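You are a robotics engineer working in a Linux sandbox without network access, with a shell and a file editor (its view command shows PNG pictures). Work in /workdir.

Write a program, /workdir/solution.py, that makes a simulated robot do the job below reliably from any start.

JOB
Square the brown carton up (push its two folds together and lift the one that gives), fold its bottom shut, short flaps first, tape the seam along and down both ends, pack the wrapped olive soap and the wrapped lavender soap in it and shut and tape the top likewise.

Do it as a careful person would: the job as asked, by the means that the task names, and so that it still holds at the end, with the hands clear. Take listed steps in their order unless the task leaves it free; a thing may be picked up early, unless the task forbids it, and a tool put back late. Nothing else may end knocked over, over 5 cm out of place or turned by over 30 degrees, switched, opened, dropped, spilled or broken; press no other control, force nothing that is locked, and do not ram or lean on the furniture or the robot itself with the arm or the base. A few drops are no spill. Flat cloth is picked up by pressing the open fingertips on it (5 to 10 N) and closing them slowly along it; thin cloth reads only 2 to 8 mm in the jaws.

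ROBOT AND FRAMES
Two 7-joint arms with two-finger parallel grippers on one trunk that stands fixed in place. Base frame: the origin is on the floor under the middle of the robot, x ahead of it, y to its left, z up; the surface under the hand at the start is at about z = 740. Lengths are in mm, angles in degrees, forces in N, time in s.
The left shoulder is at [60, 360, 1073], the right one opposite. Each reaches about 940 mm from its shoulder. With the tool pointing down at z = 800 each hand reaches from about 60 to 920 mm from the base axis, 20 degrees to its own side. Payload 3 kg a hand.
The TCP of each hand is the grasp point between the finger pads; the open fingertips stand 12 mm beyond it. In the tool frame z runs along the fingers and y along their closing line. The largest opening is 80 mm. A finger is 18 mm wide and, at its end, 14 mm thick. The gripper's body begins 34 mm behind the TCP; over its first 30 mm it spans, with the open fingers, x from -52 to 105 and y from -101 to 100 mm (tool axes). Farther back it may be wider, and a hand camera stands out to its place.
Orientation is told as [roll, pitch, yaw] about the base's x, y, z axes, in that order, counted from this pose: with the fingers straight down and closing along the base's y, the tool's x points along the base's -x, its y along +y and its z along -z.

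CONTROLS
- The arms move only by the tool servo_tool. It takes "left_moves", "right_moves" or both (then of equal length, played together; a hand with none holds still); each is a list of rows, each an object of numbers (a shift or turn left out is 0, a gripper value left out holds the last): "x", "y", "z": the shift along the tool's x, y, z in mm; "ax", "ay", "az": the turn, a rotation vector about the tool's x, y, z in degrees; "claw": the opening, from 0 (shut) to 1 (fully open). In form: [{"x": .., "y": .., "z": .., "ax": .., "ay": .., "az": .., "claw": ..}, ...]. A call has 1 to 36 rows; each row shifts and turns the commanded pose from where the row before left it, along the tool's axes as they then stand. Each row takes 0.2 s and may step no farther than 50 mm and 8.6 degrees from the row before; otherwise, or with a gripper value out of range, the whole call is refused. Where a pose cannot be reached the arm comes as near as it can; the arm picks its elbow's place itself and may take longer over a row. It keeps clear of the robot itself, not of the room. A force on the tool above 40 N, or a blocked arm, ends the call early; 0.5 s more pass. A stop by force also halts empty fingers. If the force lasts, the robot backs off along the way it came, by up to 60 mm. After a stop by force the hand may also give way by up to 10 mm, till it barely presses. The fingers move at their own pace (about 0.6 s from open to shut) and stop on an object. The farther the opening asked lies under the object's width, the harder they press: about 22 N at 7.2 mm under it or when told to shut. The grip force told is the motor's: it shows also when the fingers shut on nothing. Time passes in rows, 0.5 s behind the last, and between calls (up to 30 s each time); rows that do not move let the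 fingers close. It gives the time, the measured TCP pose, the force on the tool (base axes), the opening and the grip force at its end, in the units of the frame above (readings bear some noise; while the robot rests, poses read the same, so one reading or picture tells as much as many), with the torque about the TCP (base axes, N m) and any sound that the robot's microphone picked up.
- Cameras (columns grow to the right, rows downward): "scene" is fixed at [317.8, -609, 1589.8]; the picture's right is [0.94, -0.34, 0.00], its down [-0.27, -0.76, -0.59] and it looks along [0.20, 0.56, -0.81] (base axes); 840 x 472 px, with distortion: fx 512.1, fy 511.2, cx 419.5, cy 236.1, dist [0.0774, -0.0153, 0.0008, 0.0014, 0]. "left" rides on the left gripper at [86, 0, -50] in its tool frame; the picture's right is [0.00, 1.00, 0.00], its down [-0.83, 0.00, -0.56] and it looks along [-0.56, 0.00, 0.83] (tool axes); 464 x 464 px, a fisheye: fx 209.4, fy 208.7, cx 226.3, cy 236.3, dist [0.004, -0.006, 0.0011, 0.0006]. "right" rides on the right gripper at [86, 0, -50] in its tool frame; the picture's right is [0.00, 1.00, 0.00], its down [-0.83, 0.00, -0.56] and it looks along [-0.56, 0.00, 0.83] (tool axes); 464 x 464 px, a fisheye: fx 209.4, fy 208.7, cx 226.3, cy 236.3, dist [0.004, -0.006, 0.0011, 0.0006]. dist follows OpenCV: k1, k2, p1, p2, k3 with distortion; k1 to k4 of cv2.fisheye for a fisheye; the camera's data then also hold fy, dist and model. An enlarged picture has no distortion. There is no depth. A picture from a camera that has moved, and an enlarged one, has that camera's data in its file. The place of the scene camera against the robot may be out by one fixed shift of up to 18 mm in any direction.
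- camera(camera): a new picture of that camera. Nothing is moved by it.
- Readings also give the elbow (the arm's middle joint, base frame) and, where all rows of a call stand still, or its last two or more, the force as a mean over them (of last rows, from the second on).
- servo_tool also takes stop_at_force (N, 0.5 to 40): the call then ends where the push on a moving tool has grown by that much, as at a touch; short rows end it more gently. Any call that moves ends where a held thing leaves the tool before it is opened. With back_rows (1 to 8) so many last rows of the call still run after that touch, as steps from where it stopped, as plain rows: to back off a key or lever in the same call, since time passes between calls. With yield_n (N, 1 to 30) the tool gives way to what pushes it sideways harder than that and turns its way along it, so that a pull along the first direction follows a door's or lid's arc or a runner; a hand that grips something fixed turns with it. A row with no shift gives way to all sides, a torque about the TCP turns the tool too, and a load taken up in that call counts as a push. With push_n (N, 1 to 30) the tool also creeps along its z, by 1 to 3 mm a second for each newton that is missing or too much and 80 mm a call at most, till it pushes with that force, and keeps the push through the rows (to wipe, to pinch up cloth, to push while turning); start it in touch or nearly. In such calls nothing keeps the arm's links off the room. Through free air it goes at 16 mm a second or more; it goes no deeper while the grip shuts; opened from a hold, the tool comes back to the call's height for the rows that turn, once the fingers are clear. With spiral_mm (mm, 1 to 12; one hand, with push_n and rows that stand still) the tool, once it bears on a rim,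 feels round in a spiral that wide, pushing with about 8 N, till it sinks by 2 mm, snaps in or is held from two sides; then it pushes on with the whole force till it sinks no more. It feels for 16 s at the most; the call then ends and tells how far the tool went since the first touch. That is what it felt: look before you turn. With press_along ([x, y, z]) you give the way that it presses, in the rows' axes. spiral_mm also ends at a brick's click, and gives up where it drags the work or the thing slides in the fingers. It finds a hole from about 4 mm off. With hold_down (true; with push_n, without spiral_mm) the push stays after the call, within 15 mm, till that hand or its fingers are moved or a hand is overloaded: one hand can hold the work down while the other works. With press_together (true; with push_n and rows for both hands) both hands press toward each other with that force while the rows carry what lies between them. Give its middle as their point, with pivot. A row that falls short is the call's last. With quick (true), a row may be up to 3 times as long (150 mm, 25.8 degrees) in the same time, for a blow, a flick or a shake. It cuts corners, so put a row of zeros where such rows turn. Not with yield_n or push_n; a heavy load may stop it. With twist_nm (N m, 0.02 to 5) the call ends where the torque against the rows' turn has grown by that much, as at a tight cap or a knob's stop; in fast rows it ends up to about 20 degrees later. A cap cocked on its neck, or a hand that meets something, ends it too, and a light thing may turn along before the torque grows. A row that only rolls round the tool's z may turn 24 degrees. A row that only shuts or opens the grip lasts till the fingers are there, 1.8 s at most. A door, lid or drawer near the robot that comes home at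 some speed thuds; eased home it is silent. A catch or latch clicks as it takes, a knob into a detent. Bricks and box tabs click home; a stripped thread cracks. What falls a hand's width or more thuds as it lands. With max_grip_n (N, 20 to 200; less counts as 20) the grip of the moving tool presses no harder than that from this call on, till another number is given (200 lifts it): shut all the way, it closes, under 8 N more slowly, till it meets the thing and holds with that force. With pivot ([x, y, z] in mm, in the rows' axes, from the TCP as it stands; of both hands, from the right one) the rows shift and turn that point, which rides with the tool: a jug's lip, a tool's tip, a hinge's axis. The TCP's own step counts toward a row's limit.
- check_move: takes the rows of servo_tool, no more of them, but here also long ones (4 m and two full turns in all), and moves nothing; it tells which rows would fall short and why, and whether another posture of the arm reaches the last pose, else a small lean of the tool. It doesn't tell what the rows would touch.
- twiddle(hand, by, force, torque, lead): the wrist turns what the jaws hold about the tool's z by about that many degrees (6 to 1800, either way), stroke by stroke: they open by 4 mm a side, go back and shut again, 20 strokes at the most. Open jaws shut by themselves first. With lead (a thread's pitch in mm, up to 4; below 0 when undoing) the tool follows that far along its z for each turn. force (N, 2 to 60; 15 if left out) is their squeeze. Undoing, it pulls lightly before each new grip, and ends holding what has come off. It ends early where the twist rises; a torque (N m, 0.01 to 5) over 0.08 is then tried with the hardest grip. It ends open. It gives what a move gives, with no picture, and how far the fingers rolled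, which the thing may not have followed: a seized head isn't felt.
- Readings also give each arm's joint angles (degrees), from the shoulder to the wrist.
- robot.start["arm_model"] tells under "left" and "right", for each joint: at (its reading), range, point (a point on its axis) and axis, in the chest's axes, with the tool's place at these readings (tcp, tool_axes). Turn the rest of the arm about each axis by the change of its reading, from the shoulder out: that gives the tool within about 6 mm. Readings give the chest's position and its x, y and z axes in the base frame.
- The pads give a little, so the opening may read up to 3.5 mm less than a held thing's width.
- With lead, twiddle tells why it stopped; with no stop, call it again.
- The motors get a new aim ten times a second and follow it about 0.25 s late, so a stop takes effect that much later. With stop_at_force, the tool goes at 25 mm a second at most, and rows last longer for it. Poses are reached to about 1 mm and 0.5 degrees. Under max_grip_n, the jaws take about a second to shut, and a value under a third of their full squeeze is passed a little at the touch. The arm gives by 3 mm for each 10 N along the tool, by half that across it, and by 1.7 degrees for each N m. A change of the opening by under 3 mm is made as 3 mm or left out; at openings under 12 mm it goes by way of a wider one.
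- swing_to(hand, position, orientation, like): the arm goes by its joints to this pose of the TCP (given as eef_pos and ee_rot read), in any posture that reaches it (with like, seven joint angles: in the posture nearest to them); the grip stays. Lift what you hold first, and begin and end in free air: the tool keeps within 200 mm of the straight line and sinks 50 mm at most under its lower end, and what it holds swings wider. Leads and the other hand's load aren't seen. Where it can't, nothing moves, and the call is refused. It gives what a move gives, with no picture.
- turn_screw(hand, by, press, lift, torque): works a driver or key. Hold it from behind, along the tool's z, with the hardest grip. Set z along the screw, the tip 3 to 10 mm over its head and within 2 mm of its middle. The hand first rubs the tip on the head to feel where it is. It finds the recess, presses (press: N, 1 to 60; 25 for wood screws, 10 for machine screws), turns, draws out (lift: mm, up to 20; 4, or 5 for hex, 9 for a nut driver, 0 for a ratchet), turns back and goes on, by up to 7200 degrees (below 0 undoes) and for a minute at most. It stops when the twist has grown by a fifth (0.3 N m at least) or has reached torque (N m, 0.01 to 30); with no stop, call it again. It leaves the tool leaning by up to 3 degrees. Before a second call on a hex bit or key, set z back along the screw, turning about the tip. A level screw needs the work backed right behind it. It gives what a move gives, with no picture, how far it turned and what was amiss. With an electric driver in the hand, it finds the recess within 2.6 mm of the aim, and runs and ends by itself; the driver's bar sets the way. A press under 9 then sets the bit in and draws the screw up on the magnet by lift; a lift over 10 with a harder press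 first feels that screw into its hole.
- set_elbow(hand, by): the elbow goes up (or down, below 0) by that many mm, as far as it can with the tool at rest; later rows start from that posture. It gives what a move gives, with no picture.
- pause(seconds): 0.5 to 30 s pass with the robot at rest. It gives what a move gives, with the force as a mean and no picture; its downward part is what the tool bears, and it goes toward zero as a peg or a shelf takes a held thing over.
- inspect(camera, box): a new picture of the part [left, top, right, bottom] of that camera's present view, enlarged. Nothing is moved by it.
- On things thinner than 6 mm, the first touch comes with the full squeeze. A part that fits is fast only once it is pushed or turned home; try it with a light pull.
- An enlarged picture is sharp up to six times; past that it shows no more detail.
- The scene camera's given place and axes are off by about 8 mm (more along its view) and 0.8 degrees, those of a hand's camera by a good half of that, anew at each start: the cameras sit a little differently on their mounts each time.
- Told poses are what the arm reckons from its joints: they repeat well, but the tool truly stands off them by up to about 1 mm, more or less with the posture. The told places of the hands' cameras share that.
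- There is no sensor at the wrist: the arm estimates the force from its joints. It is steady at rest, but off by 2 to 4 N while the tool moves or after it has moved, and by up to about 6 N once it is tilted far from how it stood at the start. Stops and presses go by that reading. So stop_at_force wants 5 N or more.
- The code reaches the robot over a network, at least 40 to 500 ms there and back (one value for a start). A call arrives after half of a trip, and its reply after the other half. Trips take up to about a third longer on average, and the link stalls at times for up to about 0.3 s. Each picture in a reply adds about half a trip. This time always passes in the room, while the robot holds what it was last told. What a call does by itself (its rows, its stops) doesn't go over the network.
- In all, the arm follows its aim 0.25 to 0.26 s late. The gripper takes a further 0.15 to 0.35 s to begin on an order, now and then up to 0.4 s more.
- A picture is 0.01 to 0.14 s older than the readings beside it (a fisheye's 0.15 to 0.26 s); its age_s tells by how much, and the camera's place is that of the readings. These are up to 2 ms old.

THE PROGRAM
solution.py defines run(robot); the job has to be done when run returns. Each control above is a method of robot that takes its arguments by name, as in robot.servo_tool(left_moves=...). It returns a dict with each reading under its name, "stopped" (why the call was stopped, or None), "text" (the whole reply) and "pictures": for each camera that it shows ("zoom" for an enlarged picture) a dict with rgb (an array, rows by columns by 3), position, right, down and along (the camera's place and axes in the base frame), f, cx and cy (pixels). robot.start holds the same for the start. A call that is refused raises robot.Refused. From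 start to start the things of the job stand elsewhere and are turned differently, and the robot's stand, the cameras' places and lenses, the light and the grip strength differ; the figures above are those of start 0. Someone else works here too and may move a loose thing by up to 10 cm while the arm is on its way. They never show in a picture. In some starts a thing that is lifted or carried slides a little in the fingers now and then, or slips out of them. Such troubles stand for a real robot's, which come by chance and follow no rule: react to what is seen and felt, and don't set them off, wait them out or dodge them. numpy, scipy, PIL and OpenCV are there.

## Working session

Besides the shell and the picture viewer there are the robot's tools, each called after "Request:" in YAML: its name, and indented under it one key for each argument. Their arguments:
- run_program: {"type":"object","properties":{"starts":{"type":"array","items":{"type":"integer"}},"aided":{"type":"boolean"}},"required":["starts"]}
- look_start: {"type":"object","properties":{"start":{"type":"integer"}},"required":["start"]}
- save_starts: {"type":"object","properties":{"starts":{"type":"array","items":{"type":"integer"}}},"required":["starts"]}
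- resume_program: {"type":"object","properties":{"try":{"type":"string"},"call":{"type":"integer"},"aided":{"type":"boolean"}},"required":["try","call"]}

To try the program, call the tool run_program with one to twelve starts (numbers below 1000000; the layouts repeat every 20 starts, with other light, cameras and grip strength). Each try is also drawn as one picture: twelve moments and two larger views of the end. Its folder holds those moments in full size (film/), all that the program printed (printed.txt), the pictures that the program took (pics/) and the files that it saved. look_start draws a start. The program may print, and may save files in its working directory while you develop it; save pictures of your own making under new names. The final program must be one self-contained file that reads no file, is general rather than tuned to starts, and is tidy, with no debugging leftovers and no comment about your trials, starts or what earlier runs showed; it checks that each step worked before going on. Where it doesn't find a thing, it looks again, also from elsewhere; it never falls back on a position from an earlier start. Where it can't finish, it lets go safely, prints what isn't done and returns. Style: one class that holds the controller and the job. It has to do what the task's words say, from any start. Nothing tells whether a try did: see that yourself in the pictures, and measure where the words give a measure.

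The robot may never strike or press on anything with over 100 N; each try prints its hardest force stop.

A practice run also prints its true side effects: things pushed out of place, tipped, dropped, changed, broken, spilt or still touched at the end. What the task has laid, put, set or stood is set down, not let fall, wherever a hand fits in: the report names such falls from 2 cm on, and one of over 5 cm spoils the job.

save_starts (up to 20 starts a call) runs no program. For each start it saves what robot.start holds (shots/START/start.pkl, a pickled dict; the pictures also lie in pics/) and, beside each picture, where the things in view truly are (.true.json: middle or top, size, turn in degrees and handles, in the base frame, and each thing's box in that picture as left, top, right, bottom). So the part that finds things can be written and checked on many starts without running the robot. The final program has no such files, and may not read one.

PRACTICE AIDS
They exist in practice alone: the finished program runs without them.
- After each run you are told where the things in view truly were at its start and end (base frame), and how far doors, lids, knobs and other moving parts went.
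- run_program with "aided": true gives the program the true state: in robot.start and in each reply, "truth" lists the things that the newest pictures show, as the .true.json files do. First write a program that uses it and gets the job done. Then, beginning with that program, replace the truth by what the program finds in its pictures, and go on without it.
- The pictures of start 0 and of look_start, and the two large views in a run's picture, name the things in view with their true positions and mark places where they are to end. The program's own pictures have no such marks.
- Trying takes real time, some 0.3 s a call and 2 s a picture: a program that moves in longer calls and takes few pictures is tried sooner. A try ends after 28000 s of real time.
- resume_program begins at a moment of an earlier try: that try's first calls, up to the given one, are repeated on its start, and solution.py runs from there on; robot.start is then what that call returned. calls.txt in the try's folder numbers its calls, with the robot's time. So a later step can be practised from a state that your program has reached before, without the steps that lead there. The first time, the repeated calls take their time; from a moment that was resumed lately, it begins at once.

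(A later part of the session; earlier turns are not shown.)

```bash
cd /workdir; cat src/e_shut.py src/f_tape.py src/g_pack.py src/z_tail.py; cat tmp/x_look.py; cat dev/dbg.py; cat tmp/t.py
```

```text
    # ---- turning the carton ----

    def see_standing(self, long_angle, short_angle):
        """Find the standing carton anew; gives the angle of its upper long flaps."""
        for _ in range(3):
            views = self.watch(self.carton, self.rim)
            found, grade = self.fit(views, ['card', 'roll'],
                                    lambda p: standing_shape(p, self.rim, min(p[3], 90), short_angle, p[4]),
                                    (*self.carton[:3], long_angle, 0), (12, 12, 5, -10, 6))
            dbg_standing(self, found, grade)  #D
            if grade > 0.8:
                self.carton, self.skew = found[:3], found[4]
                return found[3]
            self.rise()
            for patch in self.patches(self.overview(2), ['card', 'roll'], self.rim, bridge=4)[:1]:
                x, y, yaw = long_axis(patch)[0]
                self.carton = vec(x, y, self.carton[2] + wrap(yaw - self.carton[2], 180))
        raise RuntimeError('the carton does not stand as it should')

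    def pinch(self, middle, half, yaw, roll, tilt=0):
        """The carton between the left fingertips, which are its pivot, and the open right ones, which roll it."""
        turn = rot(Z, yaw)
        return (tip(middle + turn @ Y * half, turn @ leaning('left', 55), (-9, 0, 12)),
                tip(middle - turn @ Y * half, turn @ rot(X, -tilt) @ level(roll), (9 * min(tilt, 1), 0, 12)))

    def stand_on_top(self):
        """A quarter turn that brings the bottom flaps up."""
        yaw = wrap(self.carton[2] + 90)
        middle = vec(*placed(self.carton, (END_WALL / 2 * cos(self.carton[3]), 0, 0))[:2], TABLE + 88)
        self.go('right', (middle + (0, -260, 220), level(-90)), opening=80)
        self.both([self.pinch(middle + Z * 150, HALF_LENGTH + 80, yaw, -25), self.pinch(middle, HALF_LENGTH + 20, yaw, -25)])
        self.both([self.pinch(middle, HALF_LENGTH - 4, yaw, -25)], step=4, loaded=True)
        dbg(self, 'pinched')  #D
        self.both([self.pinch(middle + Z * 80, HALF_LENGTH - 4, yaw, roll) for roll in (-25, 20, 65)], step=10, loaded=True)
        middle[2] = TABLE + FLAP + HEIGHT / 2
        self.both([self.pinch(middle, HALF_LENGTH - 4, yaw, 65)], step=5, loaded=True)
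        dbg(self, 'down')  #D
        self.both([self.pinch(middle, HALF_LENGTH + 20, yaw, 65)], step=5, loaded=True)
        self.both([self.pinch(middle + Z * 60, HALF_LENGTH + 90, yaw, 30), self.pinch(middle + Z * 200, HALF_LENGTH + 130, yaw, -90)])
        self.carton = vec(*placed((*middle[:2], yaw), (-10, 0, 0))[:2], yaw - 90)
        self.see_standing(0, 0)

    def steer(self):
        """Take the carton by a long flap and slide it round till it stands on the work spot, its seam along x."""
        start = vec(*self.carton[:2], wrap(self.carton[2] + 45, 180) - 45)

        def by_flap(place, height=0):
            return placed(place, (0, HALF_WIDTH - 2, FLAP - 15 + height), self.rim), down(place[2])

        self.go('right', self.shifted('right', 0, -150, 0))
        self.go('left', by_flap(start, 80), opening=45)
        self.go('left', by_flap(start), step=15)
        self.jaws(0, 'left')
        dbg(self, f"flap held {self.width('left')}")  #D
        self.go('left', *[by_flap(place) for place in np.linspace(start, self.spot, 16)[1:]], step=15, loaded=True)
        self.let_go('left', 40, 80)
        self.carton = self.spot
        self.see_standing(0, 0)

    # ---- folding the flaps ----

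    def at(self, along, across, height):
        """A point over the standing carton: along its seam, to the left of it, above its rim."""
        return placed(self.carton, (along, across, height), self.rim)

    def mirrored(self, across, height, lean, along=0):
        return [tip(self.at(side * along, side * across, height), rot(Z, self.carton[2]) @ leaning(hand, lean))
                for hand, side in HANDS.items()]

    def spread_long_flaps(self):
        """Bend the long flaps outward, so that a hand fits between them, and draw the walls square by them."""
        shear = 75 * sin(self.skew)

        def pushing(angle, along):
            return self.mirrored(66 + 46 * sin(angle), 46 * cos(angle) + 4 * sin(angle), 20, along)

        square = -2 * np.sign(shear)
        self.both([self.mirrored(50, 120, 20, shear)], opening=0)
        self.both([self.mirrored(50, 46, 20, shear)], step=15)
        self.both([pushing(angle, np.interp(angle, (15, 60), (shear, square))) for angle in np.linspace(0, 85, 15)],
                  step=8, loaded=True)
        dbg(self, 'spread')  #D
        self.both([pushing(angle, square) for angle in (70, 50, 25)] + [self.mirrored(90, 130, 20)], step=12, loaded=True)
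        self.see_standing(-42, 0)

    def fold_short_flaps(self):
        """Stroke both short flaps in at once, so far past flat that they spring back to flat.

        Each hand works with its inner finger and holds against the other: the carton slides easily.
        """
        def fingers(out, height):
            return [tip(self.at(side * out, 0, height), rot(Z, self.carton[2]) @ rot(Y, side * 10) @ leaning(hand, 0),
                        (0, -54, 12)) for hand, side in HANDS.items()]

        def stroking(angle):
            radius = 62 - angle * 0.26
            return fingers(111.5 - radius * sin(angle) + 2 * cos(angle), radius * cos(angle) + 2 * sin(angle) - 4)

        self.both([fingers(135, 130), fingers(130, 60)], opening=80)
        dbg_q(self, 'q')  #D
        self.both([stroking(angle) for angle in range(0, 91, 10)] + [fingers(72, -36)], step=7, loaded=True)
        dbg(self, 'stroked', 'left')  #D
        self.both([fingers(90, -36)], step=4, loaded=True)
        dbg(self, 'creased', 'left')  #D
        self.both([fingers(72, -36), fingers(72, 25), fingers(90, 130)], step=12, loaded=True)
        self.see_standing(-42, 90)

    def fold_long_flaps(self):
        """Push both long flaps up from outside and down flat."""
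        def pushing(angle):
            radius = 48 - angle / 20
            return self.mirrored(76 - radius * sin(angle) + 8 * cos(angle), radius * cos(angle) + 6 * sin(angle), 25)

        self.both([self.mirrored(165, 130, 25), self.mirrored(160, 48, 25)], opening=0)
        self.both([pushing(angle) for angle in np.linspace(0, 90, 16)] + [self.mirrored(32, 0, 25)], step=7, loaded=True)
        dbg(self, 'long', 'scene')  #D
        self.both([pushing(angle) for angle in (80, 65, 50, 30)] + [self.mirrored(100, 130, 25)], step=12, loaded=True)
        self.see_standing(48, 90)

    # ---- taping ----

    def gun_grip(self, place, height=0):
        return placed(place, GUN_GRIP) + Z * height, down(place[2])

    def pick_gun(self):
        for _ in range(4):
            self.gun = self.search('right', self.find_gun, self.gun, ahead=70)
            print('gun', self.gun, dbg_true('red tape gun'))  #D
            self.go('right', self.gun_grip(self.gun, 70), opening=60)
            if not self.feel('right', self.gun_grip(self.gun), force=12, step=5):
                self.jaws(0, 'right')
                print('grip', self.state['right_grip_force']); self.call('camera', camera='right')  #D
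                if 17 < self.width('right') < 27 and self.move(right=[self.gun_grip(self.gun, 250)], step=20):
                    self.gun_slip = 0.0
                    return
            self.let_go('right', 60, 150)
        raise RuntimeError('the tape gun cannot be picked up')

    def return_gun(self):
        self.go('right', self.gun_grip(self.gun_home, 280))
        self.go('right', self.gun_grip(self.gun_home, 25), step=25)
        self.feel('right', self.gun_grip(self.gun_home, -1), force=10, step=5)
        self.let_go('right', 60, 230)
        self.gun = self.gun_home

    def roller(self, along, height, lean):
        """The gun's roller over the seam, the handle leaning toward the robot by this much."""
        offset = TOOL_DOWN @ (vec(*GUN_ROLLER) - GUN_GRIP + X * self.gun_slip)
        return tip(self.at(along, 0, height), rot(Z, self.carton[2]) @ level(-lean), offset)

    def holding(self, along, across, height):
        """The left fingertips astride the seam."""
        return tip(self.at(along, across, height), rot(Z, self.carton[2]) @ rot(Y, -5) @ TOOL_DOWN)

    def roll_tape(self):
        """Roll tape up the far end, along the seam and down the near end, and cut it there."""
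        grip, start = self.width('right'), self.roller(160, 70, 0)
        self.go('right', (start[0] - Y * 170, start[1]), start)
        dbg_q(self, 'q'); dbg_gun(self, 'start')  #D
        self.go('right', self.roller(145, -68, 0), step=20)
        self.heard.clear()
        self.go('right', self.roller(130, -68, 0), self.roller(111, -68, 0), step=4, loaded=True)
        dbg_gun(self, 'far wall')  #D
        self.go('right', self.roller(111, 22, 0), self.roller(104, 22, 0), step=5, loaded=True)
        self.need('rip' in self.heard, 'the tape does not take hold')
        self.need(self.feel('right', self.roller(104, 0, 0), force=7, step=1.5, loaded=True),
                  'the roller does not meet the carton')
        self.gun_slip += self.pose('right')[0][2] - self.roller(104, 13.5, 0)[0][2]
        dbg_gun(self, f'touch {self.gun_slip:.1f}')  #D
        self.go('right', self.roller(104, 11, 0), self.roller(20, 11, 0), step=8, loaded=True)
        dbg_gun(self, 'mid')  #D
        self.need(self.width('right') < grip + 2, 'the roller is caught')
        self.go('left', self.holding(-85, 0, 30), self.holding(-85, 190, 70), step=20)
        self.go('left', self.holding(70, 190, 70))
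        self.go('right', self.roller(-30, 11, 10), self.roller(-100, 11, 10), step=10, loaded=True)
        dbg_gun(self, 'end')  #D
        self.go('right', *[self.roller(-100, 11.5, lean) for lean in range(15, 61, 5)], step=20, loaded=True)
        self.go('left', self.holding(70, 0, 40))
        self.go('left', self.holding(70, 0, 0), step=6)
        dbg_gun(self, 'leant')  #D
        dbg_q(self, 'q')  #D
        corner = ((-116, 11.5), (-124, 9), (-129, 2), (-127, -4), (-119, -5), (-119, -66), (-119, -56))
        self.go('right', *[self.roller(along, height, 60) for along, height in corner], step=5, loaded=True)
        dbg_gun(self, 'near wall')  #D
        whole = 'snap' not in self.heard
        self.go('right', self.roller(-119, -56, 50), self.roller(-119, -56, 41), step=8, loaded=True)
        dbg_gun(self, 'cut')  #D
        self.go('right', self.roller(-150, -56, 45), step=8, loaded=True)
        self.need(whole and 'snap' in self.heard, 'the tape tears early or is not cut')

    def tape(self):
        """Hold the long flaps down with the left hand, tape them with the right, and put the gun back."""
        self.go('right', self.shifted('right', 0, -200, 0))
        self.go('left', self.holding(-85, 0, 100), opening=58)
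        self.go('left', self.holding(-85, 0, 0), step=8)
        dbg(self, 'held', 'right')  #D
        self.pick_gun()
        try:
            self.roll_tape()
        finally:
            rise = max(self.rim + 200 - self.pose('right')[0][2], 60)
            self.move(right=[self.shifted('right', 0, 0, rise), self.shifted('right', 30, -200, rise)])
            self.move(left=[self.shifted('left', 0, 0, 100)], step=25)
            self.return_gun()
        self.need(self.see_standing(90, 90) > 75, 'the tape does not hold the flaps')

    # ---- packing ----

    def turn_over(self):
        """A half turn that stands the carton on its taped bottom."""
        yaw, middle = self.carton[2], self.at(0, 0, -HEIGHT / 2 - 4)
        self.go('right', (middle + (0, -240, 200), level(-180)), opening=80)
        self.both([self.pinch(middle + Z * 130, HALF_WIDTH + 90, yaw, -180), self.pinch(middle, HALF_WIDTH + 20, yaw, -180)])
        self.both([self.pinch(middle, HALF_WIDTH - 5, yaw, -180)], step=4, loaded=True)
        dbg(self, 'pinched')  #D
        middle[2] = TABLE + 190
        self.both([self.pinch(middle, HALF_WIDTH - 5, yaw, roll) for roll in (-180, -120, -60, 0)], step=10, loaded=True)
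        dbg(self, 'turned', 'left')  #D
        middle[2] = TABLE + HEIGHT / 2 + 6
        self.both([self.pinch(middle + Z * 40, HALF_WIDTH - 5, yaw, 0, 18), self.pinch(middle, HALF_WIDTH - 5, yaw, 0, 18)],
                  step=6, loaded=True)
        dbg(self, 'down', 'left')  #D
        self.both([self.pinch(middle, HALF_WIDTH + 20, yaw, 0, 18)], step=5, loaded=True)
        self.both([self.pinch(middle + Z * 90, HALF_WIDTH + 80, yaw, 0), self.pinch(middle + Z * 250, HALF_WIDTH + 130, yaw, -90)])
        self.rim = TABLE + HEIGHT + 2
        self.see_standing(0, 0)

    def pack_soap(self, name, floor):
        """Lay a soap across the middle of the carton, clear of the short flaps' swing."""
        def over(foot):
            return self.soap_grip(name, self.carton - (0, 0, 90), 30, foot)

        for _ in range(4):
            self.go('right', self.shifted('right', 0, -200, 0))
            self.park_soap(name)
            if not self.pick_soap(name, 30):
                continue
            lifted = self.shifted('left', 0, 15, self.rim + 90 - TABLE - 50)
            if self.move(left=[lifted, over(self.rim + 90)]) and self.move(left=[over(self.rim)], step=20):
                self.feel('left', over(floor - 3), force=8, step=4)
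            dbg(self, f'set {self.pose("left")[0][2] - over(0)[0][2]:.1f} {self.width("left")}', 'right')  #D
            blocked = self.width('left') > 30 and self.pose('left')[0][2] > over(floor + 18)[0][2]
            if not blocked:
                self.jaws(64, 'left')
            self.go('left', (vec(*self.pose('left')[0][:2], lifted[0][2]), self.pose('left')[1]), step=15)
            if blocked:
                self.go('left', lifted)
                self.set_soap(name, self.soaps[name], 30)
                self.rise()
            self.hover('left', self.carton - (0, 0, 90))
            inside = self.find_soap(self.look('left'), name, foot=floor)
            print('inside', inside, TRUTH.get(f'wrapped {name} soap'))  #D
            self.see_standing(-42, 0)
            if inside is not None and np.linalg.norm(inside[:2] - self.carton[:2]) < 80:
                self.soaps[name] = inside
                return
        raise RuntimeError(f'the {name} soap does not go into the carton')

    def pack(self):
        self.spread_long_flaps()
        floor = TABLE + 3
        for name in sorted(self.soaps, key=lambda name: self.soaps[name][3]):
            self.pack_soap(name, floor)
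            floor += self.soaps[name][3]

    # ---- the job ----

    def persist(self, step, recover, tries=3):
        """Do a step; where it fails, take the hands up, take stock with recover and try again."""
        for left in reversed(range(tries)):
            try:
                return step()
            except RuntimeError as trouble:
                if not left:
                    raise
                print(f'Trying again, as {trouble}.')
                self.rise()
                recover()

    def work(self):
        steps = [self.survey, self.park_soaps, self.slide_flat, self.square_up, self.stand_on_top,
                 self.steer, self.spread_long_flaps, self.fold_short_flaps,
                 self.fold_long_flaps, self.tape, self.turn_over, self.pack,
                 self.fold_short_flaps, self.fold_long_flaps, self.tape]
        steps = dbg_steps(self, steps)  #D
        for step in steps:
            step()
            dbg_save(self, step)  #D


def run(robot):
    Packer(robot).work()


_work = Packer.work
def _w(c):
    try: _work(c)
    except RuntimeError as e:
        import traceback; _b.print('FAILED', e); print('FAILED', e, [f.name for f in traceback.extract_tb(e.__traceback__)][2:]); dbg_q(c, 'q'); return
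Packer.work = _w

_tape = Packer.tape
def _t(c):
    _tape(c)
    c.both([[(c.at(side * 190, side * 130, 110), rot(Z, -25) @ leaning(hand, 10)) for hand, side in HANDS.items()]], opening=80)
    dbg_q(c, 'tapelook'); vs = c.look(*HANDS)
    for v, e in zip(vs, (1, -1)):
        u, w = pixels(v, c.at(e * 105, 0, -20)).round().astype(int).tolist()
        c.call('inspect', camera=v['hand'], box=[max(u - 80, 0), max(w - 80, 0), u + 80, w + 80])
    c.rise(); c.watch(c.carton, c.rim)
_t.__name__ = 'tape'
Packer.tape = _t


import json as _json
np.set_printoptions(precision=1, suppress=True, linewidth=200)
TRUTH = {}
import builtins as _b
def print(*a, **k):
    if 'Fake' in globals(): return _b.print(*a, **k)
    with open('log.txt', 'a') as f: _b.print(*a, file=f)
CALLS = [0]


def dbg_reply(c, control, reply):
    CALLS[0] += 1
    for ln in reply.get('text', '').split('\n'):
        if ln and not ln.startswith(('clock', 'left_', 'right_', 'chest', 'left joints', 'right joints', 'stopped', 'taken', 'stops so far')) and 'times; it has' not in ln and 'hardest press' not in ln and not ln.endswith('heard: rip'):
            print('   >>', CALLS[0], ln[:160])
    if reply.get('stopped'): print('   STOP', CALLS[0], reply['stopped'][:300 if 'limit' in reply['stopped'] else 75], 'FL', c.force('left').round(), 'FR', c.force('right').round())
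    t = reply.get('truth')
    if t and control == 'camera':
        for x in (t['things'] if isinstance(t, dict) else t): TRUTH[x['name']] = x


def dbg_true(name):
    x = TRUTH.get(name)
    return None if x is None else vec(*x['centre'][:2], x['yaw'])


def dbg(c, tag, cam=None):
    s = f"[{CALLS[0]}|{c.state['clock']:.0f}s] {tag}"
    if cam and 'truth' in c.robot.start:
        TRUTH.clear(); c.call('camera', camera=cam); T = TRUTH
        g = lambda n: T.get('brown carton ' + n, {}).get('now', float('nan'))
        k = T.get('brown carton', {})
        s += f" C {k.get('centre')} y{k.get('yaw')} t{k.get('tilt')} W{g('right wall'):.0f}"
        for e in ('bottom', 'top'):
            s += f" {e[0]}:" + ','.join(f"{g(w + ' ' + e + ' flap'):.0f}" for w in ('left', 'right', 'front', 'back'))
    print(s, 'FL', c.force('left').round(), 'FR', c.force('right').round())


def dbg_q(c, tag):
    print(tag, *[f"{h[0]} {c.pose(h)[0].round()} q{np.round(c.state[h + '_joint angles']).astype(int)}" for h in HANDS])


def dbg_save(c, stage):
    d = {}
    for k, v in c.__dict__.items():
        if k in ('robot', 'state', 'heard'): continue
        d[k] = v
    import pickle
    STEP[0] += 1
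    pickle.dump(d, open(f'state_{STEP[0]}_{CALLS[0]}.pkl', 'wb'))
    print(f'== {STEP[0]} {stage.__name__} call {CALLS[0]}')


def dbg_flat(c):
    t = dbg_true('brown carton')
    if t is not None:
        t[:2] = placed(t, (75, 0, 0))[:2]; print('flat', c.carton, 'err', wrap(c.carton - t))
    else: print('flat', c.carton)


def dbg_survey(c):
    dbg_flat(c)
    for n, p in list(c.soaps.items()) + [('gun', c.gun)]:
        t = dbg_true('red tape gun' if n == 'gun' else f'wrapped {n} soap')
        print(n, p, 'err', None if t is None else wrap(p[:3] - t, 180))
    print('spot', c.spot, 'leaflet', dbg_true('leaflet'))
    im = np.dstack([(c.ground > 0) * 160, (c.ground > 0) * 160, (c.obstacles < 0) * 255]).astype(np.uint8)
    for part in flat_shape(c.carton) + [np.vstack(soap_shape(s)) for s in c.soaps.values()] + [placed(c.spot, block((-113, 113), (-78, 78), [0]))]:
        cv2.polylines(im, [cv2.convexHull(cells(part))], True, (255, 255, 255))
    cv2.imwrite('map.png', im[::-1, ::-1])


STEP = [0]


def dbg_steps(c, steps):
    a = 0
    if RESUME:
        import pickle, base64, zlib
        a, CALLS[0], blob = RESUME
        c.__dict__.update(pickle.loads(zlib.decompress(base64.b64decode(blob))))
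    STEP[0] = a
    return steps[a:int(UNTIL) if UNTIL else None]


def dbg_box():
    """true (x, y, yaw) of the standing carton's middle"""
    T = TRUTH; k = T.get('brown carton')
    if not k: return None
    P = [T['brown carton ' + w + ' wall']['centre'] for w in ('left', 'right') if 'brown carton ' + w + ' wall' in T]
    if len(P) < 2:
        if 'brown carton back wall' not in T: return None
        P = [k['centre'], T['brown carton back wall']['centre']]
    return vec(*np.mean(P, 0)[:2], k['yaw'])


def dbg_standing(c, found, grade):
    t = dbg_box(); g = lambda n: TRUTH.get('brown carton ' + n, {}).get('now', float('nan'))
    s = '' if t is None else f"err {wrap(found[:3] - t, 180)} W{g('right wall'):.0f}" + ''.join(f" {e[0]}:" + ','.join(f"{g(w + ' ' + e + ' flap'):.0f}" for w in ('left', 'right', 'front', 'back')) for e in ('bottom', 'top'))
    print(f'[{CALLS[0]}] standing', found, round(grade, 2), s)


def dbg_gun(c, tag):
    s = ''
    if 'truth' in c.robot.start:
        TRUTH.pop('red tape gun', None); c.call('camera', camera='right'); g = TRUTH.get('red tape gun'); p, R = c.pose('right')
        if g:
            a, b = vec(*g['centre']), vec(*g['handles'][0]); d = R.T @ (a - b); turn = math.degrees(math.atan2(d[1], -d[0])) - 10.1
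            roll = a + R @ rot(Z, -turn) @ vec(-141.3, -50.3, 3); K = rot(Z, c.carton[2]); O = c.at(0, 0, 0)
            s = f"true {K.T @ (roll - O)} in-hand {R.T @ (roll - p) - TOOL_DOWN @ (vec(*GUN_ROLLER) - GUN_GRIP)} turn {turn:.1f} pitch {math.degrees(math.atan2(d[2], -d[0])):.1f}"
    print(f'[{CALLS[0]}] {tag}', s, 'FR', c.force('right').round(), 'FL', c.force('left').round(), 'w', c.width('right'), *c.heard)
exec(open('/workdir/dev/off.py').read())
for r in ('046_start10', '046_start1', '046_start3', '046_start8', '046_start12', '046_start19'):
    c, fs = load_run(r + '/', 9)
    L = [f for k, f in fs.items() if 'right' in k]
    print(r, 'survey', c.find_gun([V(c, f) for f in list(fs.values())[:6]]))
    for f in L:
        p = pic(f)
        if p['position'][1] < -450 and p['position'][2] > 950 and p['along'][2] < -0.9: print('   ', c.find_gun([V(c, f)]))
```

```bash
cd /workdir; cat dev/off.py; cat dev/b.py; cat dev/p.sh; ls runs | tail -12; ls runs/046_start10 | head -30; ls runs/046_start10/pics | head -60
```

```text
import sys, pickle, json, time, glob
exec(''.join(open(f).read() for f in sorted(glob.glob('/workdir/src/*.py'))) + open('/workdir/dev/dbg.py').read())
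class Fake: pass
def pic(f):
    p = json.load(open(f[:-4] + '.json')); p['rgb'] = cv2.imread(f)[:, :, ::-1].copy(); return p
def load_run(prefix, stage=None):
    d = glob.glob(f'/workdir/runs/{prefix}*')[0]
    r = Fake(); r.start = pickle.load(open('/workdir/shots/0/start.pkl', 'rb')); c = Packer(r)
    if stage: c.__dict__.update(pickle.load(open(glob.glob(f'{d}/state_{stage}_*.pkl')[0], 'rb')))
    fs = [f for f in sorted(glob.glob(d + '/pics/*.png')) if ('left' in f or 'right' in f) and not f.split('/')[-1].startswith('000')]
    return c, {f.split('/')[-1][:-4]: f for f in fs}
def V(c, f): return c.view('left' if 'left' in f.split('/')[-1] else 'right', pic(f))
def overlay(c, f, parts, size=460, col=(255, 255, 0)):
    v = V(c, f); P = np.vstack(parts); m = (P.min(0) + P.max(0)) / 2; r = np.linalg.norm(P - m, axis=1).max() * 1.15
    R = axes(m - v['position'], v['axes'][:, 0]); fo = size / 2 * np.linalg.norm(m - v['position']) / r
    g = (np.arange(size) - size / 2) / fo; rays = np.stack(np.broadcast_arrays(g[None, :], g[:, None], 1.0), -1) @ R.T
    v['bgr'] = cv2.imread(f); im, shown = sample(v, v['position'] + rays, 'bgr'); im = im.copy(); im[~shown] //= 2
    for p in parts:
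        l = (p - v['position']) @ R; uv = l[:, :2] / l[:, 2:] * fo + size / 2
        cv2.polylines(im, [cv2.convexHull(np.rint(uv * 16).astype(np.int32))], True, col, 1, cv2.LINE_AA, 4)
    return im
"""build: b.py [final] [until=STEP] [from=RUNPREFIX:STEP]"""
import sys, glob, re, base64, zlib
o = dict(a.split('=') if '=' in a else (a, 1) for a in sys.argv[1:])
src = ''.join(open(f).read() for f in sorted(glob.glob('/workdir/src/*.py')))
if 'final' in o:
    src = ''.join(l for l in src.splitlines(True) if not l.rstrip().endswith('#D'))
else:
    res = None
    if 'from' in o:
        r, st = o['from'].split(':'); f = glob.glob(f'/workdir/runs/{r}*/state_{st}_*.pkl')[0]
        n = int(re.search(r'_(\d+)\.pkl', f).group(1)); res = (int(st), n, base64.b64encode(zlib.compress(open(f, 'rb').read())).decode())
        print('resume', f.split('/')[-2], 'call', n)
    src += open('/workdir/dev/dbg.py').read() + f"\nRESUME = {res!r}\nUNTIL = {o.get('until')!r}\n"
    if 'extra' in o: src += open(o['extra']).read()
open('/workdir/solution.py', 'w').write(src); compile(src, 'solution.py', 'exec')
#!/bin/sh
# compact view of a run's log: p.sh RUNPREFIX_startN [tail-n]
d=$(ls -d /workdir/runs/${1:-*} | tail -1)
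f=$d/log.txt; [ -f $f ] || f=$d/printed.txt
grep -v '^\.\.\.\.' $f | tail -${2:-300} | sed -E 's/\.0([],])/\1/g; s/ +/ /g; s/\. / /g; s/\.\]/]/g; s/the force on the tool changed.*/touch/' | cut -c1-200
042_start0
043_start0
044_start1
044_start3
044_start8
045_start1
046_start1
046_start10
046_start12
046_start19
046_start3
046_start8
calls.txt
film
film.png
log.txt
map.png
pics
printed.txt
solution.py
state_1_13.pkl
state_2_45.pkl
state_3_59.pkl
state_4_87.pkl
state_5_98.pkl
state_6_109.pkl
state_7_117.pkl
state_8_127.pkl
state_9_135.pkl
000_left.json
000_left.png
000_right.json
000_right.png
000_scene.json
000_scene.png
005_left.json
005_left.png
006_right.json
006_right.png
009_left.json
009_left.png
010_right.json
010_right.png
014_left.json
014_left.png
015_right.json
015_right.png
019_left.json
019_left.png
035_left.json
035_left.png
039_left.json
039_left.png
056_left.json
056_left.png
060_left.json
060_left.png
061_right.json
061_right.png
073_left.json
073_left.png
074_right.json
074_right.png
084_left.json
084_left.png
089_left.json
089_left.png
092_left.json
092_left.png
095_left.json
095_left.png
098_right.json
098_right.png
101_right.json
101_right.png
107_left.json
107_left.png
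108_right.json
108_right.png
121_left.json
121_left.png
122_right.json
122_right.png
134_left.json
134_left.png
135_right.json
135_right.png
143_left.json
143_left.png
```

```bash
cd /workdir; sed -i "s#d = glob.glob(f'/workdir/runs/{prefix}\*')\[0\]#d = sorted(glob.glob(f'/workdir/runs/{prefix}*'))[0]#" dev/off.py; sed -i "s#load_run(r + '/', 9)#load_run(r, 9)#" tmp/t.py; python3 tmp/t.py 2>&1 | tail -40; grep -h '^gun' runs/046_*/log.txt
```

```text
046_start10 survey [ 692.8 -637.3    9. ]
    [ 691.  -636.3   10.3]
    [ 690.3 -635.4    9.9]
    [ 691.1 -635.9    9.9]
046_start1 survey [ 694.6 -538.5    9.2]
    [ 691.3 -537.1   10.2]
046_start3 survey [ 694.2 -487.6    9.7]
    [ 690.7 -485.3   10.5]
046_start8 survey [ 492.4 -637.2    9.3]
    [ 490.  -636.3   10.4]
046_start12 survey [ 592.9 -585.7    9.1]
    [ 591.5 -586.9   10.4]
046_start19 survey [ 492.4 -486.7    8.5]
    [ 490.9 -487.5    9.7]
gun [ 693.9 -538.6    9. ] err [ 4.9 -2.6 -1. ]
gun [ 691.4 -537.    10.4] [ 689. -536.   10.]
gun [ 693.1 -637.     9.1] err None
gun [ 702.  -651.1   38.6] [ 689. -636.   10.]
gun [ 701.  -649.4   36.3] [ 689. -636.   10.]
gun [ 690.6 -636.     9.9] [ 689. -636.   10.]
gun [ 593.1 -586.     8.9] err [ 4.1  0.  -1.1]
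gun [ 592.1 -586.9   10. ] [ 589. -586.   10.]
gun [ 492.1 -486.5    8.9] err [ 3.1 -0.5 -1.1]
gun [ 490.9 -487.3   10.2] [ 489. -486.   10.]
gun [ 694.5 -487.2    9.7] err [ 5.5 -1.2 -0.3]
gun [ 690.4 -485.6   10.7] [ 689. -486.   10.]
gun [ 491.6 -636.9    9.9] err None
gun [ 490.4 -636.    10.3] [ 489. -636.   10.]
```

```bash
cd /workdir; python3 dev/b.py extra=tmp/x_look.py
```

```text
(no output)
```

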